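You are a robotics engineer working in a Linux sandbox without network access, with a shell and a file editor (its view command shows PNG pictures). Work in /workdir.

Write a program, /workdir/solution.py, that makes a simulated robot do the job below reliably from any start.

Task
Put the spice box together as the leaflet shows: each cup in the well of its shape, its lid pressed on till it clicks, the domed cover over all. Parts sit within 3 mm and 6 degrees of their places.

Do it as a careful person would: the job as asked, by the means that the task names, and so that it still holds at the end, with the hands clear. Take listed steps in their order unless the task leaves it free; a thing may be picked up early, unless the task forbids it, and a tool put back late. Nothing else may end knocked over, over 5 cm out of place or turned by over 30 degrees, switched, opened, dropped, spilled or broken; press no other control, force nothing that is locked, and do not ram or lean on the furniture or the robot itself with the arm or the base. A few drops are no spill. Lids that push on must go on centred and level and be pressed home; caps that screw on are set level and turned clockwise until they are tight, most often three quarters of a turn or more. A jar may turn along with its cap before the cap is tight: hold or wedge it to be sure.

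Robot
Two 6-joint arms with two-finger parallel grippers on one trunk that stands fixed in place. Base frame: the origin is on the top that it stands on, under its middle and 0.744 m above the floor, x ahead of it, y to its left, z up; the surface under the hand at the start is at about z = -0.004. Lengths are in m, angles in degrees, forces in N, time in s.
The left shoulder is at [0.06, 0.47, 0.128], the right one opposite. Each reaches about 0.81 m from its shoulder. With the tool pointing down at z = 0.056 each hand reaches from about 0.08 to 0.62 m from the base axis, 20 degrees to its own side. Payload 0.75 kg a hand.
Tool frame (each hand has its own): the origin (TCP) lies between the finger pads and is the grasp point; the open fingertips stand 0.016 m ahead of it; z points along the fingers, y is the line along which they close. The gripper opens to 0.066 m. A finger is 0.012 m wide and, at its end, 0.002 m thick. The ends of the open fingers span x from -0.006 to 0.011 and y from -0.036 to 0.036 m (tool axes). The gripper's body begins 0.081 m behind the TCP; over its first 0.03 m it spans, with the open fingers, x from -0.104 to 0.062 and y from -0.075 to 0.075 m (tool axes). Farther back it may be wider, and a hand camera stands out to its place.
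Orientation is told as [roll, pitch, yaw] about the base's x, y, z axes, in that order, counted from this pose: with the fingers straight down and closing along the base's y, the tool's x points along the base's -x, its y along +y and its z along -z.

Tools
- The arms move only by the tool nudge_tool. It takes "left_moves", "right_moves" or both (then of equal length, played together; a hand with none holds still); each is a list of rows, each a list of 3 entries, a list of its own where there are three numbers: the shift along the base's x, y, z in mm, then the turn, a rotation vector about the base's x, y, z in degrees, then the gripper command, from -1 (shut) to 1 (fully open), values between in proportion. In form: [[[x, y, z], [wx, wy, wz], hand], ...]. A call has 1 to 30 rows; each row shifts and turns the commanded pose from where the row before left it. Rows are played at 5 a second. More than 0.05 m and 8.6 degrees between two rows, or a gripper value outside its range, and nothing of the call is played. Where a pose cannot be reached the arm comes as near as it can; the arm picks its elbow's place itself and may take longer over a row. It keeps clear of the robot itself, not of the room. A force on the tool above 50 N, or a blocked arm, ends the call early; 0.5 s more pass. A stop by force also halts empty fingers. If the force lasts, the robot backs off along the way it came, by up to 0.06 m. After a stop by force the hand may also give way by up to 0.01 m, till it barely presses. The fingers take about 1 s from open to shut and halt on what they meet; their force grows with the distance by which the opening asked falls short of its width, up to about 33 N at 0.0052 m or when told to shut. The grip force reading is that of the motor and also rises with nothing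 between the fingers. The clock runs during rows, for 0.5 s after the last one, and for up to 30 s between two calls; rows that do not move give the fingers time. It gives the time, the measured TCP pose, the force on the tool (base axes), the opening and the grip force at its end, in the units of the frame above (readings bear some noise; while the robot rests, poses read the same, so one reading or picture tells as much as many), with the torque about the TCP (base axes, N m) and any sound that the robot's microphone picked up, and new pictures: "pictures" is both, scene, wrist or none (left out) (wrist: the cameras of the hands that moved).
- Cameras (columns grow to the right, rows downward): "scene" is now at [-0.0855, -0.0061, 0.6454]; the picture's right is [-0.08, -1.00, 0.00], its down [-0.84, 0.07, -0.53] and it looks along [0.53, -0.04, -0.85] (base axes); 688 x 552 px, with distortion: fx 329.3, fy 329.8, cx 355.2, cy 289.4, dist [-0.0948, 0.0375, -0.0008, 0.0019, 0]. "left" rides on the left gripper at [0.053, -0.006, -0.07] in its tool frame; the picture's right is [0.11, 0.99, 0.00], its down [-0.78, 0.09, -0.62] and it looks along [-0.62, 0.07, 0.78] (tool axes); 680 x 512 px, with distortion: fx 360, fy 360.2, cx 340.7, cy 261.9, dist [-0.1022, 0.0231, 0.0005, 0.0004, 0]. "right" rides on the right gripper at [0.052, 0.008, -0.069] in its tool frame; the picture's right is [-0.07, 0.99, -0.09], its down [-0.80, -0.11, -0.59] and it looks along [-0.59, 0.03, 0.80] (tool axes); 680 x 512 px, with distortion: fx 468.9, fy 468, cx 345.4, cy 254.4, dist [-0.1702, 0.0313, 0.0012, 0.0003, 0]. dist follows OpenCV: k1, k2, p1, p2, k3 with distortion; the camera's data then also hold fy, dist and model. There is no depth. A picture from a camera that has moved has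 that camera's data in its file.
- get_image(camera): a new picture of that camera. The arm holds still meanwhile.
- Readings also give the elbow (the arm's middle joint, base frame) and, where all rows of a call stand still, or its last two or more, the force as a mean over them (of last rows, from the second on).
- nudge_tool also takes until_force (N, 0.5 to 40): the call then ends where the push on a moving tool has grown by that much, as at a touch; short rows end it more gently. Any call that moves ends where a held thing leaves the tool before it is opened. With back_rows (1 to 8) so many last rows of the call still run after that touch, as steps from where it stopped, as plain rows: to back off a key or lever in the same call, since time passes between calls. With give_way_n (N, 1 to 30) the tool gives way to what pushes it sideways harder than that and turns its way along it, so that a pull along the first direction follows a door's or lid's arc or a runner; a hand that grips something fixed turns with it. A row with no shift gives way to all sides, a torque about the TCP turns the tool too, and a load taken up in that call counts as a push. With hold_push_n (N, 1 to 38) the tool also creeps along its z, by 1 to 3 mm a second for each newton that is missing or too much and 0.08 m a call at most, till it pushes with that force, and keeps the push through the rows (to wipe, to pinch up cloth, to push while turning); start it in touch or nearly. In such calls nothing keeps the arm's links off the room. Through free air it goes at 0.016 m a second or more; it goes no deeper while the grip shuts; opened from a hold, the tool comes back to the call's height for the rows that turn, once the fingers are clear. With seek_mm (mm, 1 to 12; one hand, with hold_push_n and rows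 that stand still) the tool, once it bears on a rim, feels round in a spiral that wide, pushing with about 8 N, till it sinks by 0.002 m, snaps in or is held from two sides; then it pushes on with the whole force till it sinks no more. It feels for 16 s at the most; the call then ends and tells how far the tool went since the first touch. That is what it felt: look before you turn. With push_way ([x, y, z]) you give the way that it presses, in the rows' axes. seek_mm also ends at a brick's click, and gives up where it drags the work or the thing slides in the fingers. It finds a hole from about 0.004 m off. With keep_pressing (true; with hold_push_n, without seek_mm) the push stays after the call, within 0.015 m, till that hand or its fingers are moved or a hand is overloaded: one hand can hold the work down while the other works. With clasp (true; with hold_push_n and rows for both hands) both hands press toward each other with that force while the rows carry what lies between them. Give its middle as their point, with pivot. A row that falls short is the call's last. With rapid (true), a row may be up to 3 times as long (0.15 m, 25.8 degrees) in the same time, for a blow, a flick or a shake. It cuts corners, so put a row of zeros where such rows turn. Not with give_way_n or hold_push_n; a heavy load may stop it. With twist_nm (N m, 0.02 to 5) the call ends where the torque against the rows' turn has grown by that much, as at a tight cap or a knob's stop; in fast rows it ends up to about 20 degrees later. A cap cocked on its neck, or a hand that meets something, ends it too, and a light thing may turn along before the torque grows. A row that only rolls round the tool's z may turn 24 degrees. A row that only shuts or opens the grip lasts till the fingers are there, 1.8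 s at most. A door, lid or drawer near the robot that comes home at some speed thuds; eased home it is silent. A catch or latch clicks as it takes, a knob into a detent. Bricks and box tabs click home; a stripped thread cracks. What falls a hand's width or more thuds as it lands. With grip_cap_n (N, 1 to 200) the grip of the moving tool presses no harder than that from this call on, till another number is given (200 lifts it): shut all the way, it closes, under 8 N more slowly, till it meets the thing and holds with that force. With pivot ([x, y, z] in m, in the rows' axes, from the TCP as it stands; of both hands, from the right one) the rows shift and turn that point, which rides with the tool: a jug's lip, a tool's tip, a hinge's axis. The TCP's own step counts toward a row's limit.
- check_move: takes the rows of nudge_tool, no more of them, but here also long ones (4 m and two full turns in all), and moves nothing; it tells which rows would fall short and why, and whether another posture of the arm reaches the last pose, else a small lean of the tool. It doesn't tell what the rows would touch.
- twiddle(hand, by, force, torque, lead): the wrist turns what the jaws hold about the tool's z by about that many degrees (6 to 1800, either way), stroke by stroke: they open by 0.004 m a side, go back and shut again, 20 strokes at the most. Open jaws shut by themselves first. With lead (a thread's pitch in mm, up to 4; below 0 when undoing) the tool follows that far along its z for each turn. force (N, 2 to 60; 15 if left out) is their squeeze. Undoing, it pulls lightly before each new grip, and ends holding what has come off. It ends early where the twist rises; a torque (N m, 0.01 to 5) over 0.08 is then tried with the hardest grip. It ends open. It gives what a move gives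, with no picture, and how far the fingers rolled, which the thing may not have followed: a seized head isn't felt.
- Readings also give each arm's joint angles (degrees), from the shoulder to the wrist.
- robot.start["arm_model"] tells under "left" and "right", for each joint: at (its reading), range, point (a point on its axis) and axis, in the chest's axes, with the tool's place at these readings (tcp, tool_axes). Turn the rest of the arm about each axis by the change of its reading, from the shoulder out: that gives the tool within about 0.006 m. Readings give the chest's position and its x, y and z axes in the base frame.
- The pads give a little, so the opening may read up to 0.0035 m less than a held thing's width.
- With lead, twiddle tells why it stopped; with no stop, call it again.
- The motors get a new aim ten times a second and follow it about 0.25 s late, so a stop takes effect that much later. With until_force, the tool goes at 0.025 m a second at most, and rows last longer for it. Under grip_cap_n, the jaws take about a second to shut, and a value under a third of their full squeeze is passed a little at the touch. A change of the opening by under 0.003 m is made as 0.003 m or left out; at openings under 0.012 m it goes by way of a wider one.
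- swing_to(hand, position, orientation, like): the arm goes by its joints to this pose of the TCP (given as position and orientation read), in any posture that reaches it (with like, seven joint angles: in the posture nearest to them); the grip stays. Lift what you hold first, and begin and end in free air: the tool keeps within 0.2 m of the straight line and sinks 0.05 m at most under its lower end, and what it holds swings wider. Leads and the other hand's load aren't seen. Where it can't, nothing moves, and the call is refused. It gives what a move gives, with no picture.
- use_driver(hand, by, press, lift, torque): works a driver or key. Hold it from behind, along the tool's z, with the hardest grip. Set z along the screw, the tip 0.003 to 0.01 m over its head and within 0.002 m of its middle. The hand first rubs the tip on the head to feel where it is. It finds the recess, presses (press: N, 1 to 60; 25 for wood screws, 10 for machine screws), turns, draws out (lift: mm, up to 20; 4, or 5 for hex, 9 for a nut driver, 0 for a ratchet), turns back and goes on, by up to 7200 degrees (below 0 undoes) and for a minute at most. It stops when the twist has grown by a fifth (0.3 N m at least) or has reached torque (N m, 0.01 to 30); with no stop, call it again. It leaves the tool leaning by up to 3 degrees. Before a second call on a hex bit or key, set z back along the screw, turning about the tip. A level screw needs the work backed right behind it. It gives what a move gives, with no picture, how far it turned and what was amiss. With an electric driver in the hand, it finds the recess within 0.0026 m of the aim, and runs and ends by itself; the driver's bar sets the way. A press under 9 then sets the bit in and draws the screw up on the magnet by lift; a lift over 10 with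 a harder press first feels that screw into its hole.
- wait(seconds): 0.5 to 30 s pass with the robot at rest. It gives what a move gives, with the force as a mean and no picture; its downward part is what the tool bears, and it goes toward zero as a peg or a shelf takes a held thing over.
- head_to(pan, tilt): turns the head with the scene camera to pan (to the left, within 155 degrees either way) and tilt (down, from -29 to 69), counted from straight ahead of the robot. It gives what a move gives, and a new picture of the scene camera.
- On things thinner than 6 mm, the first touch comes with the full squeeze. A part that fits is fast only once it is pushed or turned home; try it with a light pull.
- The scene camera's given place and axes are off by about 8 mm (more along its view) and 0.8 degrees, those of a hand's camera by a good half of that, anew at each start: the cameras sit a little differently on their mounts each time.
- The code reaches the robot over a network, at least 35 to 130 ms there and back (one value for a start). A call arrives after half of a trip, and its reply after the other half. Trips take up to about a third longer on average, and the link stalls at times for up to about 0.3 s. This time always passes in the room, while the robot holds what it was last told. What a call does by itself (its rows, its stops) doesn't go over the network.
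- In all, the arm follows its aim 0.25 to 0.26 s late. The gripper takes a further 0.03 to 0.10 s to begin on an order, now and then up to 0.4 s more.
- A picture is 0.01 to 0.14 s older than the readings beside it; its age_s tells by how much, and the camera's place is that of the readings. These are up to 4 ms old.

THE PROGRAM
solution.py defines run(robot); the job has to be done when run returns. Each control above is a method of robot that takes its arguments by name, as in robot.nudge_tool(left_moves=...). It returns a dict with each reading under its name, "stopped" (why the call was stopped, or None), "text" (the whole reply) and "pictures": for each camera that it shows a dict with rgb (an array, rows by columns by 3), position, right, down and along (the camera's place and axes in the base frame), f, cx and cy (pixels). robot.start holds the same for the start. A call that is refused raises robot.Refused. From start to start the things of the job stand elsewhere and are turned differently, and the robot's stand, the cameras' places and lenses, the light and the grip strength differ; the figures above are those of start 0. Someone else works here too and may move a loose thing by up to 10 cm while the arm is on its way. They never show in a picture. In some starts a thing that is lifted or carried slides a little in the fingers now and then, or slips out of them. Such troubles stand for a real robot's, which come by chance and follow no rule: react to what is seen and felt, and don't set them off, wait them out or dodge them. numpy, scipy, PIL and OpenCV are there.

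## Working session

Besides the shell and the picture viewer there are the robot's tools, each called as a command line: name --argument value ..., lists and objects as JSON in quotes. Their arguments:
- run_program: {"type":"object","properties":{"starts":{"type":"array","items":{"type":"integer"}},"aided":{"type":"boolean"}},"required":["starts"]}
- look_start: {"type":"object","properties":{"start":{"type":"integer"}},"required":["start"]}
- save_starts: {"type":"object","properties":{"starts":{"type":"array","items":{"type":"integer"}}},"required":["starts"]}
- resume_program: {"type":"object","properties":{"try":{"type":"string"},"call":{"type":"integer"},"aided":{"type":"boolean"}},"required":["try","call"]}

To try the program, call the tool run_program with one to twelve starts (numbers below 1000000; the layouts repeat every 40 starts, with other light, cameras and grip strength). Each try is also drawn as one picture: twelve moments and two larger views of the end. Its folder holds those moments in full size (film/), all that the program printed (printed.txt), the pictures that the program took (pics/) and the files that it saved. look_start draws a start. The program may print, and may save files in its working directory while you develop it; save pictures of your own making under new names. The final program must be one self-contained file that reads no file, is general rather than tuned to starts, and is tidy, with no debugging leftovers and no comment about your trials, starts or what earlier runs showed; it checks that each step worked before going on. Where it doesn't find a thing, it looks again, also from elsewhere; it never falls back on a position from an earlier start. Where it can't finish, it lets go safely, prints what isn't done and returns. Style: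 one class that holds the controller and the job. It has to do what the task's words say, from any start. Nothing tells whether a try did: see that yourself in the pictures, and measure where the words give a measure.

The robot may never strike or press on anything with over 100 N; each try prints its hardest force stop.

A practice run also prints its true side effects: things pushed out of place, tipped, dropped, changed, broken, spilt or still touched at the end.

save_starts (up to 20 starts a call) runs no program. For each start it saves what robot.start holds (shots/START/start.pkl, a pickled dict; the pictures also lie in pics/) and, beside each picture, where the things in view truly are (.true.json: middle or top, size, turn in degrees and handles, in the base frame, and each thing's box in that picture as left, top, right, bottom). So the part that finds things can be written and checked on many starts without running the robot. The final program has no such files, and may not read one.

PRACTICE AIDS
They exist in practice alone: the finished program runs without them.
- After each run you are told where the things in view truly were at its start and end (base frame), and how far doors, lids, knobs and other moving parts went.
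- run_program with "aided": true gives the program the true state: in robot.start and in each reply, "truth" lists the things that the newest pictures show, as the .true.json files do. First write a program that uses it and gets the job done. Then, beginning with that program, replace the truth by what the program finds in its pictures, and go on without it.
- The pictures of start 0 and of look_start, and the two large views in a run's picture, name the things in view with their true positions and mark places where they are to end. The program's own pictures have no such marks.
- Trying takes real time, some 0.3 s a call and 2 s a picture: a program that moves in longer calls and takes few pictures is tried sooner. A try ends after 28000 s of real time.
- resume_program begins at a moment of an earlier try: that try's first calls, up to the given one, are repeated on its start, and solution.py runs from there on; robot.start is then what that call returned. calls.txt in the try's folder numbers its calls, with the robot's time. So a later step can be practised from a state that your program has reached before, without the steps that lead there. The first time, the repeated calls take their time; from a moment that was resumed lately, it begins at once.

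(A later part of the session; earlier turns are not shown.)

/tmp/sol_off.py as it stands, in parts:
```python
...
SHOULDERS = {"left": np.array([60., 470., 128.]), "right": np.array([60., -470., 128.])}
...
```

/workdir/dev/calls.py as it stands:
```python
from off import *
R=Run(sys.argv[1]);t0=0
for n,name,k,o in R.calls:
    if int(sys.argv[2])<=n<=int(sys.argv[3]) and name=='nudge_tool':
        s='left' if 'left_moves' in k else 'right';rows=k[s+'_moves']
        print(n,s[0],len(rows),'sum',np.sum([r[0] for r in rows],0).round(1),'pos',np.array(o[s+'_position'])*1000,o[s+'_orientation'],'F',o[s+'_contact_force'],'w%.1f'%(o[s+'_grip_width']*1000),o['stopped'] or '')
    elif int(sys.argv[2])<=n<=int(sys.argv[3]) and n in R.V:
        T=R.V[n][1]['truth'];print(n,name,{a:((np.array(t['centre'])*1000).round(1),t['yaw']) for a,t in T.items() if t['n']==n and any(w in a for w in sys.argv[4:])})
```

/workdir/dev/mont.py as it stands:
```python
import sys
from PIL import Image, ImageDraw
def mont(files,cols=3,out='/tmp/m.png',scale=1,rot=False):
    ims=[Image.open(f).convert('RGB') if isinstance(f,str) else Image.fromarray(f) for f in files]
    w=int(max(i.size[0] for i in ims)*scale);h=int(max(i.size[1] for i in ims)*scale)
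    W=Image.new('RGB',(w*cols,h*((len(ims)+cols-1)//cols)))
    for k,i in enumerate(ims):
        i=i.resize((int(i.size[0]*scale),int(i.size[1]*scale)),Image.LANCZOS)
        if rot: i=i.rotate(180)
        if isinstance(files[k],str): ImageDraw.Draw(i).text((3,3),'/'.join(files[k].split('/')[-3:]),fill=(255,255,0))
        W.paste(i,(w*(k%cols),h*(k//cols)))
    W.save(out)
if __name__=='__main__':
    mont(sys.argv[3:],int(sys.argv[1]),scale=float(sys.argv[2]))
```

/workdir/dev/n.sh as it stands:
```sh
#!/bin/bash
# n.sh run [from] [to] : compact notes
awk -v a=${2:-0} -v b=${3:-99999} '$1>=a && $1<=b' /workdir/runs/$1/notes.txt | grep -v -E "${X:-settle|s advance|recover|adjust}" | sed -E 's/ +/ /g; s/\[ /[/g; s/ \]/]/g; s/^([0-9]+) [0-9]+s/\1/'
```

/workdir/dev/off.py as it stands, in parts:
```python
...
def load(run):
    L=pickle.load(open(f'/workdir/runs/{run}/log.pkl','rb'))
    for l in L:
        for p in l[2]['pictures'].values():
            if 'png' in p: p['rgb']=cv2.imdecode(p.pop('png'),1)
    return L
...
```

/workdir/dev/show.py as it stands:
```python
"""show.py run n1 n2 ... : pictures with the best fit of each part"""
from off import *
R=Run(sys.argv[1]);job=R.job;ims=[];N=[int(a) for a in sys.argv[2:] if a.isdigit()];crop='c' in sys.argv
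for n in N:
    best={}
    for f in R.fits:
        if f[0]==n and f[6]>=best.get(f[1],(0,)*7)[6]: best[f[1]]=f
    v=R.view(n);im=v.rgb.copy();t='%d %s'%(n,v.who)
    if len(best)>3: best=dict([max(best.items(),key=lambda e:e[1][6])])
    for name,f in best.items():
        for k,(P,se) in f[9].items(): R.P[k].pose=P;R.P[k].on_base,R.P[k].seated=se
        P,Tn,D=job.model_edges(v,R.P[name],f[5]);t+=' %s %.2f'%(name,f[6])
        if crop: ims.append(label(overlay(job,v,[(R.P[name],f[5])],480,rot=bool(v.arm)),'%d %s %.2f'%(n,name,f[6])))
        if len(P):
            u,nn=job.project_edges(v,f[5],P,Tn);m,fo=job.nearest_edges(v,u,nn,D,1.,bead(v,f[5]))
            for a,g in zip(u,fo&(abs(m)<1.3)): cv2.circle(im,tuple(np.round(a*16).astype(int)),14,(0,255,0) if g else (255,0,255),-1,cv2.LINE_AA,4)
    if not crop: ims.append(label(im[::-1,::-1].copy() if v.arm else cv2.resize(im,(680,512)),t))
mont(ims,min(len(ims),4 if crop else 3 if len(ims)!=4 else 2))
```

View /tmp/m.png

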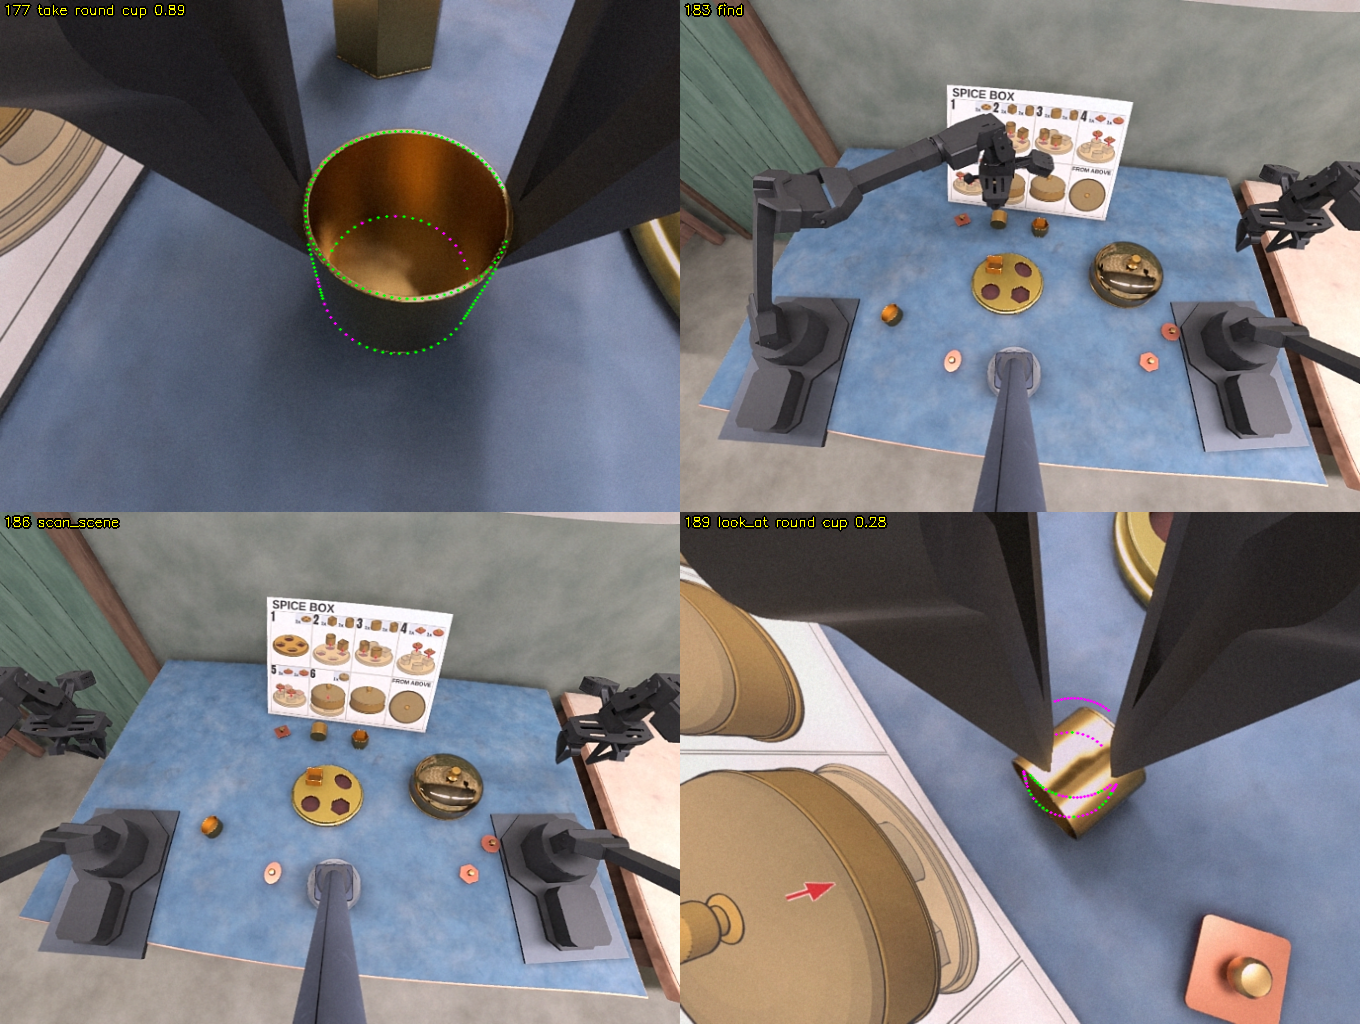

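```bash
cd /workdir; cat src/5_see.py; ls runs/026_start29/pics | sed -n 70,100p | paste - - - - - -
```

```text
    # ---- Seeing

    def picture(self, arm=None):
        """A new picture of an arm's camera, or of the scene camera."""
        name = arm.side if arm else "scene"
        data = self.robot.get_image(camera=name)["pictures"][name]
        view = SimpleNamespace(
            arm=arm, told=self.camera_pose(data), distortion=np.array(data["dist"], float),
            focal=np.array([data["f"], data["fy"]]), centre=np.array([data["cx"], data["cy"]]),
            image=cv2.GaussianBlur(data["rgb"].astype(np.float32), (0, 0), .7))
        if arm:
            view.joints, view.opening = self.joints(arm) - arm.offsets, self.opening(arm)
            view.told = inv(self.read_pose(arm)) @ view.told
        self.place_camera(view)
        for holder in self.arms:
            if holder.held:
                holder.held.pose = self.tool(holder) @ holder.in_hand
        return view

    def place_camera(self, view):
        arm = view.arm
        if arm:
            view.tool = forward(arm.shoulder, view.joints + arm.offsets)
            view.pose = view.tool @ view.told @ arm.mount_error
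        else:
            view.pose = view.told @ self.head_error

    def screens(self, view, part, frame):
        """The solids that may hide a part which lies at frame: (pose, scale, solid) each."""
        found = []
        if view.arm:
            for sign in (1, -1):
                finger = pose((0, sign * view.opening / 2, 0)) @ np.diag([1, sign, 1, 1])
                found.append((view.tool @ finger, 1., FINGER))
        for other in self.parts:
            joined = part.on_base is not None and other.on_base is not None
            place = frame @ inv(part.on_base) @ other.on_base if joined else other.pose
            if other is not part and place is not None and norm((place - frame)[:2, 3]) < 200:
                found += [(place, self.scale, body) for body in other.solids]
        return found

    def own_edges(self, view, part, frame):
        """The edge points of a part that a view shows, their tangents and their kinds."""
        placed, eye = frame @ np.diag([self.scale] * 3 + [1]), view.pose[:3, 3]
        top, pieces = HEIGHTS[part.kind], []
        for body in part.outlined:
            points, tangents = silhouette(body.points, to_pixels(view, apply(placed, body.points)),
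                                          1. + np.ptp(body.points[:, 0]) / 40)
            plain = points[:, 2] < (top - 4 if part.mouth else math.inf)
            pieces.append((points[plain], tangents[plain], PLAIN))
        for loop, kind in part.loops:
            step = np.roll(loop, -1, 0) - loop
            pieces += [(loop + share * step, unit(step), kind)
                       for share in ((.25, .75) if kind in (FACE, RIM) else (.5,))]
        points, tangents = (np.vstack([piece[k] for piece in pieces]) for k in (0, 1))
        kinds = np.concatenate([np.full(len(piece[0]), piece[2]) for piece in pieces])
        pixels, own_eye = to_pixels(view, apply(placed, points)), apply(inv(placed), eye)
        shown = ~np.any([hidden(points, own_eye, body.planes, -.3) for body in part.solids], 0)
        exits = points  # where the lines of sight leave the part
        if part.mouth:
            inside = hidden(points, own_eye, part.mouth.planes, 0)
            shown |= inside | (kinds == RIM)
            sights = own_eye - points
            exits = points + sights * (inside * (top - points[:, 2]) / sights[:, 2])[:, None]
        shown &= ((pixels > 6) & (pixels < np.array(view.image.shape[1::-1]) - 7)).all(1)
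        for place, scale, body in self.screens(view, part, frame):
            local = apply(inv(place) @ placed, np.vstack([own_eye, exits[shown]])) / scale
            shown[shown] = ~hidden(local[1:], local[0], body.planes, .6)
        return points[shown], tangents[shown], kinds[shown]

    def model_edges(self, view, part, frame):
        """A part's own edges; the base's come with those of all that is seated on it."""
        if part is not self.base:
            return self.own_edges(view, part, frame)
        pieces = []
        for other in self.parts:
            if other.seated:
                points, tangents, kinds = self.own_edges(view, other, frame @ other.on_base)
                pieces.append((apply(other.on_base, points * self.scale) / self.scale,
                               tangents @ other.on_base[:3, :3].T, kinds))
        return [np.concatenate(column) for column in zip(*pieces)]

    def project_edges(self, view, frame, points, tangents):
        """The pixels of edge points, and the normals there (outward for a loop seen from above)."""
        pixels = to_pixels(view, apply(frame, points * self.scale))
        along = unit(to_pixels(view, apply(frame, (points + .1 * tangents) * self.scale)) - pixels)
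        return pixels, np.c_[-along[:, 1], along[:, 0]]

    @staticmethod
    def nearest_edges(view, pixels, normals, kinds, reach, bead):
        """How far along each normal the likeliest edge lies, and whether there is one.

        reach is how far off an edge is likely to be and bead how wide a rim looks, in pixels.
        """
        steps = np.arange(-2.5 * reach - 6, 2.5 * reach + 6.1, .5)
        line = pixels[:, None] + steps[:, None] * normals[:, None]
        aside = np.c_[normals[:, 1], -normals[:, 0]][:, None]
        colour = sum(sample(view.image, line + k * aside) for k in (-1.5, 0, 1.5)) / 3
        change = (colour[:, 4:] - colour[:, :-4]) / (colour.mean((1, 2), keepdims=True) + 100)
        size, rise, kinds = norm(change, axis=2), change.mean(2), kinds[:, None]
        pair = sum(np.roll(.15 * np.tanh(3 * (size + sign * rise)), sign * round(max(bead, 2.5)), 1)
                   for sign in (1, -1))
        strength = np.select([kinds == HOLE, kinds == RIM], [1.5 * change[..., 1], pair], size)
        before, here, after = strength[:, :-2], strength[:, 1:-1], strength[:, 2:]
        steps = steps[3:-3]
        peak = (here > before) & (here >= after) & (here > .045) & (abs(steps) < 2.5 * reach + 1.1)
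        merit = peak * np.minimum(here, .3) * np.exp(-.5 * (steps / (reach + .5)) ** 2)
        merit[(kinds == FACE) & (change[:, 1:-1, 0] > -.04)] *= .3
        best = np.arange(len(pixels)), merit.argmax(1)
        bend = np.minimum(before[best] - 2 * here[best] + after[best], -1e-6)
        fine = np.clip(.25 * (before[best] - after[best]) / bend, -.5, .5)
        bloom = np.clip(1.5 * rise * (kinds != RIM), -.4, .4)  # bright spills into dark
        return steps[best[1]] + fine + bloom[:, 1:-1][best], merit[best] > 0

    def fit(self, view, part, guess, spread, reach=5.):
        """Pull a part's model onto a picture's edges. spread: the guess's doubt in its own axes.

        The result's quality is the share of the model's visible edges that the picture has.
        """
        middle = pose((0, 0, HEIGHTS[part.kind] * .8))

        def moved(change):
            return guess @ middle @ pose(change[:3], change[3:]) @ inv(middle)

        bead = WALL * view.focal[0] / norm((guess @ middle - view.pose)[:3, 3])
        spread = np.array(spread) * (1, 1, 1, 1, 1, 1 if part.repeat > 15 else .02)
        change, prior = np.zeros(6), np.diag(1 / spread ** 2)
        for width in np.r_[np.geomspace(reach, 1., 7), 1., 1.]:
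            frame = moved(change)
            points, tangents, kinds = self.model_edges(view, part, frame)
            if len(points) < 12:
                return SimpleNamespace(part=part, pose=guess, quality=0., count=0)
            pixels, normals = self.project_edges(view, frame, points, tangents)
            miss, found = self.nearest_edges(view, pixels, normals, kinds, width, bead)
            slopes = np.array([
                ((to_pixels(view, apply(moved(change + step), points * self.scale)) - pixels)
                 * normals).sum(1) for step in np.eye(6) * .01]) / .01
            update = np.zeros(6)
            for _ in range(3):
                weighted = slopes * found / (width ** 2 + 2 * (miss - update @ slopes) ** 2)
                update = np.linalg.solve(weighted @ slopes.T + prior,
                                         weighted @ miss - prior @ change)
            change += update
        good = found & (abs(miss - update @ slopes) < 1.3)
        return SimpleNamespace(part=part, view=view, pose=moved(change), quality=good.mean(),
                               count=good.sum(), points=points[good], normals=normals[good],
                               pixels=(pixels + miss[:, None] * normals)[good])

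    def refit(self, view, part, guess, spread, reach):
        """The best of some fits that trust the guess less and less."""
        fits = [self.fit(view, part, guess, np.array(spread) * share, max(reach * share, 1.5))
                for share in (.25, .5, 1)]
        return max(fits, key=lambda fit: fit.quality)

    def search(self, view, part, guess, radius, swing=0.):
        """The best match of a part's edges among shifts and turns in the plane it stands on."""
        step = 2. if part.shape else 3.
        zoom = view.focal[0] / norm(guess[:3, 3] - view.pose[:3, 3])
        dx, dy = (cv2.Sobel(view.image, -1, *order, scale=.25)
                  / (view.image.mean(2, keepdims=True) + 100) for order in ((1, 0), (0, 1)))
        energy = (dx * dx + dy * dy).sum(2, keepdims=True) + .1 ** 2
        field = np.dstack([(dx * dx - dy * dy).sum(2), 2 * (dx * dy).sum(2)]) / energy
        field = cv2.GaussianBlur(field, (0, 0), max(.7, .6 * step * zoom))
        line = np.arange(-(radius // step), radius // step + 1) * step
        shifts = np.array([(x, y, 0) for x in line for y in line if math.hypot(x, y) <= radius])
        turns = np.linspace(-swing, swing, 1 + 2 * int(swing / (6 if part.shape else 3)))
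        best, best_score = guess, -1.
        for angle in turns if len(turns) > 1 else [0]:
            frame = guess @ pose(turn=(0, 0, angle))
            points, tangents, _ = self.model_edges(view, part, frame)
            if len(points) < 12:
                continue
            x, y = self.project_edges(view, frame, points, tangents)[1].T
            pixels = to_pixels(view, apply(frame, points * self.scale + shifts[:, None]))
            scores = (sample(field, pixels) * np.c_[x * x - y * y, 2 * x * y]).sum(2).mean(1)
            if scores.max() > best_score:
                best, best_score = frame @ pose(shifts[scores.argmax()]), scores.max()
        return best

    def adjust(self, fits):
        """Calibrate joints, cameras, the parts' size and the table's height on fits of the base.

        Returns each fit's remaining error in pixels.
        """
        spread = np.r_[np.tile([1.5, 1., 1., 3., 3., 3., 6., 6., 6., .4, .4, .4, 2., 2., 2.], 2),
                       8., 8., 12., .8, .8, .8, .04, 8.]

        def misses(values):
            known = values[:38] * spread
            for arm, own in zip(self.arms, known[:30].reshape(2, 15)):
                arm.offsets, arm.mount_error = own[:6], pose(own[6:9], own[9:12])
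                arm.shoulder = SHOULDERS[arm.side] + own[12:]
            self.head_error = pose(known[30:33], known[33:36])
            self.scale, self.table = 1 + known[36], known[37] - 4
            self.base.pose = pose((*values[38:40], self.table), (0, 0, values[40]))
            found = []
            for fit in fits:
                self.place_camera(fit.view)
                pixels = to_pixels(fit.view, apply(self.base.pose, fit.points * self.scale))
                found.append(((pixels - fit.pixels) * fit.normals).sum(1))
            return found

        first = np.r_[np.zeros(38), fits[0].pose[:2, 3], yaw_of(fits[0].pose)]
        solved = least_squares(lambda guess: np.r_[np.concatenate(misses(guess)) / 4, guess[:38]],
                               first, max_nfev=12)
        return np.sqrt([np.mean(miss ** 2) for miss in misses(solved.x)])

060_scene.png	061_right.json	061_right.png	064_scene.json	064_scene.png	065_right.json
065_right.png	067_scene.json	067_scene.png	068_right.json	068_right.png	070_scene.json
070_scene.png	071_right.json	071_right.png	075_scene.json	075_scene.png	076_scene.json
076_scene.png	077_scene.json	077_scene.png	078_scene.json	078_scene.png	080_scene.json
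080_scene.png	081_right.json	081_right.png	083_scene.json	083_scene.png	084_right.json
084_right.png					
```

```bash
cd /workdir/dev; X='adjust' ./n.sh 026_start27 555 640 | cut -c1-170; python3 calls.py 026_start27 578 600 | cut -c1-160
```

```text
555 track base q0.86/575 [0.1 -0.2 -0.1] [0. 0. 0.1] z0.9
555 seat look_over q0.82 [0.5 -0.6 1.7]
555 seat check_seated q0.82 [0.5 -0.6 1.7]
555 sits hexagonal lid q0.82/133 [-0. 0.1 -0.1] [0.2 -0.1 -0.]
555 advance cover
562 PLAN cover right e5.3 lean24 final [474.4 -96.7] [225.4 129.6] 10.2s
562 seat advance q0.82 [336.4 6.7 0.]
565 track base q0.81/416 [-0.2 0.2 -0.2] [-0. -0. 0.1] z0.7
569 track cover q0.80/140 [-10.8 2.9 2.4] [0.1 -0. 0.] z2.4
570 settle 1 [0.8 1.1 -0.6] [0.1 -0. 0.1]
571 track cover q0.84/140 [-0.1 -0.5 0.3] [0.1 -0. -0.] z2.7
575 settle 4 [-0.6 -0.1 -1.6] [0. 0.1 0.]
577 held 3 q0.83/104 [-0.8 -0.2 -0.2] [-0.1 0.1 -0.] pinch [3.6 0.1 8.3] w22.2
581 held 3 q0.82/100 [0.1 1.1 -0.3] [0.6 -0.1 -0.] pinch [3.6 0.1 8.6] w22.2
585 !! advance the right hand does not get where it should
585 recover
587 advance cover
593 track base q0.83/694 [0.5 -0.3 0.1] [-0.1 0.1 -0.2] z0.8
597 PLAN cover right e1.2 lean23 final [190.8 -471.9] [225.7 129.5] 5.1s
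600 held 3 q0.80/98 [0.2 0.3 0.2] [0.2 -0.2 0.] pinch [3.5 0.2 8.4] w22.2
604 !! advance the right hand does not get where it should
604 recover
606 advance cover
612 track base q0.86/715 [0.1 0.2 -0.3] [-0.1 0.1 -0.] z0.5
616 PLAN cover right e2.0 lean23 final [192.7 -471.8] [225.8 129.7] 4.4s
619 held 3 q0.82/102 [-0. 0.7 -0.2] [0.6 0.1 -0.] pinch [3.7 0. 8.5] w22.2
622 settle 3 [-0.2 0.8 -0.1] [-0. -0. 0.3]
623 held 3 q0.82/102 [0.5 0.3 -0.] [0.1 -0.2 0.] pinch [3.4 -0.1 8.6] w22.2
627 settle 4 [-0.5 -0.5 -6.] [-0.5 0.2 0.]
630 settle 3 [0.4 0.3 1.4] [0.2 -0.1 0.1]
631 press 6.0 0 [-1.4 -2.8 1.3] F [-3.6 -16.4 -4.3]
632 press 10 [-0.4 -1.3 0.4] F [-0.4 -0.5 8.9]
634 held 66 q0.78/97 [-1. -0.3 0.1] [0.1 0.3 -0.] pinch [4. 0.2 8.3] w22.2
634 seat put_in q0.30 [2. 0.5 0.3]
639 seat look_over q0.79 [1.3 -0.5 0.7]
639 seat check_seated q0.79 [1.3 -0.5 0.7]
639 sits cover q0.76/126 [-0.2 -0.3 -0.1] [-0.1 0.1 0.]
578 r 5 sum [ 3.   2.9 35. ] pos [459.4 -91.9 105.5] [-0.1, -22.6, 59.6] F [0.6, 0.0, -13.5] w22.2 
579 r 18 sum [-245.1  220.5   42.7] pos [217.6 134.8 144.7] [-0.3, -23.0, 81.8] F [7.5, 28.3, -2.7] w22.2 
580 get_image {}
581 get_image {}
582 r 4 sum [ 7.  -0.5  0.5] pos [221.8 133.  146.4] [-0.8, -22.8, 81.8] F [-1.8, -5.8, -12.1] w22.2 
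583 r 3 sum [-0.4  0.   3.1] pos [222.9 133.  148.3] [-0.1, -23.0, 81.3] F [-0.1, 0.2, -11.2] w22.2 
584 r 3 sum [-5.3  2.   2.6] pos [221.6 134.3 149.5] [-0.4, -23.2, 81.5] F [-0.8, -4.5, -12.3] w22.2 
585 r 3 sum [ 5.8 -4.  -4.4] pos [223.3 133.1 147.9] [-0.4, -23.0, 81.3] F [7.6, 27.9, -2.6] w22.2 
586 r 3 sum [0.5 2.1 2.1] pos [223.7 132.3 167. ] [-0.6, -23.2, 81.4] F [-6.9, -26.4, -13.0] w22.2 
588 get_image {}
589 r 26 sum [   4.5 -608.4   -9.7] pos [ 229.  -473.6  177.9] [-1.3, -0.4, -1.4] F [7.9, 0.9, -2.3] w22.2 
591 l 16 sum [  -2.5 -339.4  -63.8] pos [219.5 138.3 114. ] [1.5, 11.8, -35.1] F [-3.6, 7.3, -0.5] w66.0 
592 get_image {}
593 get_image {}
594 l 16 sum [  2.5 339.4  63.8] pos [222.5 471.4 183.6] [0.1, 1.3, 4.6] F [6.2, -3.1, 2.4] w66.0 
598 r 28 sum [-10.5 608.2   6.6] pos [219.1 133.6 146.1] [-0.7, -22.6, 66.8] F [7.5, 31.0, -1.3] w22.2 
599 get_image {}
600 get_image {}
```

```bash
cd /workdir/dev; X='adjust' ./n.sh 026_start28 172 250 | cut -c1-170; python3 show.py 026_start28 194 201 213 224
```

```text
172 track base q0.94/187 [-0.2 -0. -0.1] [0.1 -0.1 0.1] z-0.1
172 seat look_over q0.91 [0.5 -0.1 0.9]
172 seat check_seated q0.91 [0.5 -0.1 0.9]
172 sits square cup q0.91/132 [0. 0. -0.] [0. -0. -0.]
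172 advance round cup
177 PLAN round cup left e0.3 lean-0 final [455.7 220.9] [409.3 114.5] 0.8s
181 track round cup q0.88/151 [0.5 0.2 -0.] [-0.1 -0.1 0.] z1.3
183 settle 2 [-0.7 1.8 -1.1] [0.5 0.3 0.1]
184 track round cup q0.80/137 [-0. -0.4 -0.1] [-0. -0.1 0.] z1.1
187 settle 3 [-0.9 -0.3 -0.8] [0.1 0.1 -0.]
189 held 3 q0.85/135 [0.8 0. 0.] [-0.3 -0.2 0.] pinch [3.8 0.7 8.2] w39.0
193 held 3 q0.82/131 [0.1 -0.2 -0.1] [-0.1 -0.1 -0.] pinch [3.7 0.7 8.3] w39.0
193 track base q0.86/98 [0.2 0.3 0.3] [-0. 0. 0.3] z0.2
194 settle 1 [-0.5 0.3 -1.2] [0.3 0.1 -0.]
195 held 3 q0.85/135 [0.2 0.1 0.1] [0.7 -0.2 -0.] pinch [3.5 0.8 8.2] w39.0
195 track base q0.88/126 [0.2 0.2 0.4] [-0. 0. -0.4] z0.6
196 settle 1 [-0.6 0.2 0.2] [0.3 0.1 -0.3]
197 settle 1 [-0.3 0.4 -1.9] [0.1 0. -0.2]
198 press 6.0 0 [-0.5 -0.5 9.5] F [1.8 -2.6 8.4]
199 press 11 [0.2 -1.9 7.7] F [-2.6 1.7 10.3]
201 held 66 q0.87/116 [-1.1 2.4 1.2] [7.6 2.8 0.] pinch [2.7 0.7 7.2] w39.0
201 seat put_in q0.25 [1.1 8.9 8.]
205 advance round cup
210 PLAN round cup left e0.1 lean-0 final [408.8 115.6] [409.8 115.] 0.9s
212 press_cup left round cup
213 track base q0.89/270 [-0.2 0. 0.1] [0. 0. 0.] z0.6
213 seat look_over q0.87 [0.7 6.7 12.5]
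213 !! press_cup the round cup has not stayed in its place
213 !! advance the round cup has not stayed in its place
213 recover
215 advance round cup
220 PLAN round cup left e0.1 lean-0 final [409.2 115.6] [409.6 115.1] 0.9s
224 track round cup q0.44/63 [2.6 -8.1 -0.1] [0. 0. -0.] z12.3
224 !! advance the round cup is not where it was
224 recover
226 advance round cup
232 look_around round cup
235 seat look_around q0.58 [1.2 7.7 0.]
239 PLAN round cup left e0.2 lean-0 final [408.5 115.5] [409.6 115.1] 0.9s
241 press_cup left round cup
242 track base q0.86/204 [-0.3 0. 0.2] [0. -0. -0.1] z0.8
242 seat look_over q0.70 [1. 5.3 9.1]
244 settle 1 [-0.6 -0.2 -0.3] [0.1 0. 0.1]
246 press 8 [-0. -3.6 8.2] F [7.9 -10.6 2.5]
247 press 10 [-1.7 -1.3 5.9] F [-2.9 -0.4 9.6]
248 press 12 [-0.9 -0.8 4.6] F [-1.5 -2.5 14.5]
249 press 14 [-0.7 -0.8 4.5] F [-1.4 -1.4 17.6]
250 press 18 [-0.8 -0.8 4.3] F [-6.6 4.7 17.1]Traceback (most recent call last):
  File "/workdir/dev/show.py", line 8, in <module>
    v=R.view(n);im=v.rgb.copy();t='%d %s'%(n,v.who)
  File "/workdir/dev/off.py", line 80, in view
    d,st,who=s.V[n];s.restore(st);v=SimpleNamespace(**d);c=v.arm or 'scene';v.who=who
             ~~~^^^
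KeyError: 194
```

```bash
cd /workdir/dev; cat > /tmp/a.py <<'E'
import sys;sys.path.insert(0,'/workdir/dev')
from off import *
import os
for d in sorted(glob.glob('/workdir/runs/02[1356]_*')):
    V,fits,calls,end=pickle.load(open(d+'/log.pkl','rb'))
    C={c[0]:c for c in calls};VV={v[0]['n']:v for v in V}
    for v,st,who in V:
        n=v['n']
        if who=='take' and any(a[3]=='cover' for a in st['arms']):
            s=v['arm'];a,b,c=C[n-1][3],C[n+1][3],next(C[k][3] for k in range(n+2,n+12) if C[k][1]=='nudge_tool' and s+'_moves' in C[k][2])
            m=[k for k in VV if k>n and VV[k][2]=='put_in']
            h=np.nan
            if m and m[0]<n+9:
                st2=VV[m[0]][1];h=st2['parts']['cover'][0][2,3]-st2['parts']['base'][0][2,3]-8.8-62
            r=norm(np.array(b[s+'_position'][:2])*1000-SHOULDERS[s][:2]);r2=norm(np.array(c[s+'_position'][:2])*1000-SHOULDERS[s][:2])
            print(os.path.basename(d),s[0],'r %.0f'%r,'Fz',a[s+'_contact_force'][2],b[s+'_contact_force'][2],'rise %.1f'%((b[s+'_position'][2]-a[s+'_position'][2])*1000),'| r %.0f'%r2,c[s+'_contact_force'][2],'hover err %.1f'%h)
E
python3 /tmp/a.py
```

```text
021_start17 r r 468 Fz 1.4 -8.0 rise 24.6 | r 510 1.4 hover err -1.9
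021_start40 r r 308 Fz -0.9 -11.5 rise 24.1 | r 471 -0.1 hover err -3.7
021_start41 r r 302 Fz 0.0 -7.7 rise 26.5 | r 495 3.3 hover err 4.2
021_start42 r r 380 Fz 0.2 -7.6 rise 25.9 | r 530 1.6 hover err -4.4
021_start43 r r 406 Fz 4.3 -9.5 rise 24.0 | r 528 -6.6 hover err nan
021_start43 l r 519 Fz -0.1 -9.0 rise 25.3 | r 315 1.6 hover err -1.6
021_start44 r r 321 Fz 0.3 -7.8 rise 26.0 | r 569 1.6 hover err -4.6
021_start45 r r 325 Fz -0.3 -6.4 rise 26.8 | r 473 0.1 hover err -0.2
021_start46 r r 341 Fz -0.2 -10.0 rise 23.9 | r 503 1.1 hover err -1.0
021_start47 r r 263 Fz 0.2 -8.0 rise 27.2 | r 560 3.5 hover err 1.4
021_start48 r r 452 Fz -0.1 -11.2 rise 21.7 | r 620 -0.1 hover err -0.1
021_start49 r r 338 Fz -0.3 -7.9 rise 26.1 | r 568 3.1 hover err -3.0
021_start50 r r 390 Fz -0.1 -8.1 rise 26.5 | r 570 2.1 hover err -3.0
023_start51 r r 292 Fz 4.3 0.7 rise 27.9 | r 292 0.2 hover err nan
023_start51 r r 292 Fz -0.1 -10.9 rise 24.7 | r 490 -1.0 hover err -0.7
023_start52 r r 461 Fz -0.8 -7.3 rise 26.0 | r 575 3.4 hover err -2.2
023_start53 r r 416 Fz 0.6 -8.7 rise 24.8 | r 618 2.8 hover err -4.7
023_start54 r r 442 Fz 1.5 -13.0 rise 17.6 | r 556 -2.4 hover err -10.6
023_start56 r r 363 Fz 4.5 -8.6 rise 24.8 | r 511 -6.1 hover err -1.0
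023_start57 r r 469 Fz -0.3 -10.0 rise 21.1 | r 510 0.3 hover err -4.6
023_start58 r r 408 Fz 0.9 -7.9 rise 27.5 | r 557 1.5 hover err 1.6
023_start59 r r 366 Fz 0.6 -8.7 rise 23.0 | r 532 1.5 hover err -3.8
023_start80 r r 309 Fz -0.7 -10.9 rise 24.3 | r 479 -1.7 hover err -0.8
025_start120 r r 362 Fz -0.4 -7.5 rise 24.6 | r 473 1.8 hover err 0.2
025_start13 r r 417 Fz 1.2 -9.5 rise 25.3 | r 622 1.9 hover err -4.8
025_start81 r r 302 Fz 2.8 -7.3 rise 29.2 | r 494 3.6 hover err 6.3
025_start82 r r 377 Fz 0.6 -13.0 rise 21.2 | r 528 -1.8 hover err -8.7
025_start83 r r 407 Fz -0.5 -7.5 rise 26.5 | r 527 -4.3 hover err nan
025_start83 l r 518 Fz 2.4 -6.8 rise 23.2 | r 317 2.8 hover err 1.2
025_start84 r r 322 Fz 1.3 -9.5 rise 24.9 | r 571 0.8 hover err -3.3
025_start85 r r 325 Fz -0.3 -10.2 rise 23.6 | r 472 0.5 hover err -2.9
025_start86 r r 343 Fz 0.5 -10.7 rise 23.9 | r 503 0.9 hover err nan
025_start87 r r 265 Fz 0.2 -7.8 rise 25.9 | r 562 4.0 hover err -1.7
025_start88 r r 453 Fz 0.7 -10.6 rise 22.5 | r 620 0.4 hover err -6.8
025_start89 r r 339 Fz -0.4 -6.6 rise 26.0 | r 567 1.2 hover err -6.3
025_start95 r r 382 Fz -0.4 -9.2 rise 24.8 | r 522 1.1 hover err -3.9
026_start20 r r 348 Fz 0.7 -9.2 rise 24.7 | r 490 -5.6 hover err nan
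026_start20 l r 536 Fz -0.3 -7.5 rise 21.8 | r 353 0.2 hover err -1.5
026_start21 r r 342 Fz -0.2 -12.7 rise 21.8 | r 561 -1.3 hover err -3.8
026_start22 r r 331 Fz 0.2 -13.1 rise 22.2 | r 533 -2.9 hover err -9.4
026_start23 r r 314 Fz 0.1 -9.5 rise 24.8 | r 539 0.4 hover err 7.6
026_start24 r r 367 Fz -0.4 -8.7 rise 25.7 | r 458 2.3 hover err 0.4
026_start26 r r 440 Fz 3.9 -7.5 rise 25.1 | r 440 -6.1 hover err nan
026_start26 l r 543 Fz -0.2 -7.7 rise 22.3 | r 459 2.8 hover err 0.1
026_start27 r r 550 Fz 0.9 -13.5 rise 15.0 | r 625 -2.7 hover err -15.0
026_start28 r r 551 Fz 0.1 -8.1 rise 26.3 | r 508 -5.2 hover err nan
026_start28 l r 511 Fz 1.1 -9.2 rise 23.1 | r 548 -0.7 hover err -0.0
026_start86 r r 345 Fz 1.1 -10.3 rise 22.8 | r 504 -0.3 hover err -0.3
```

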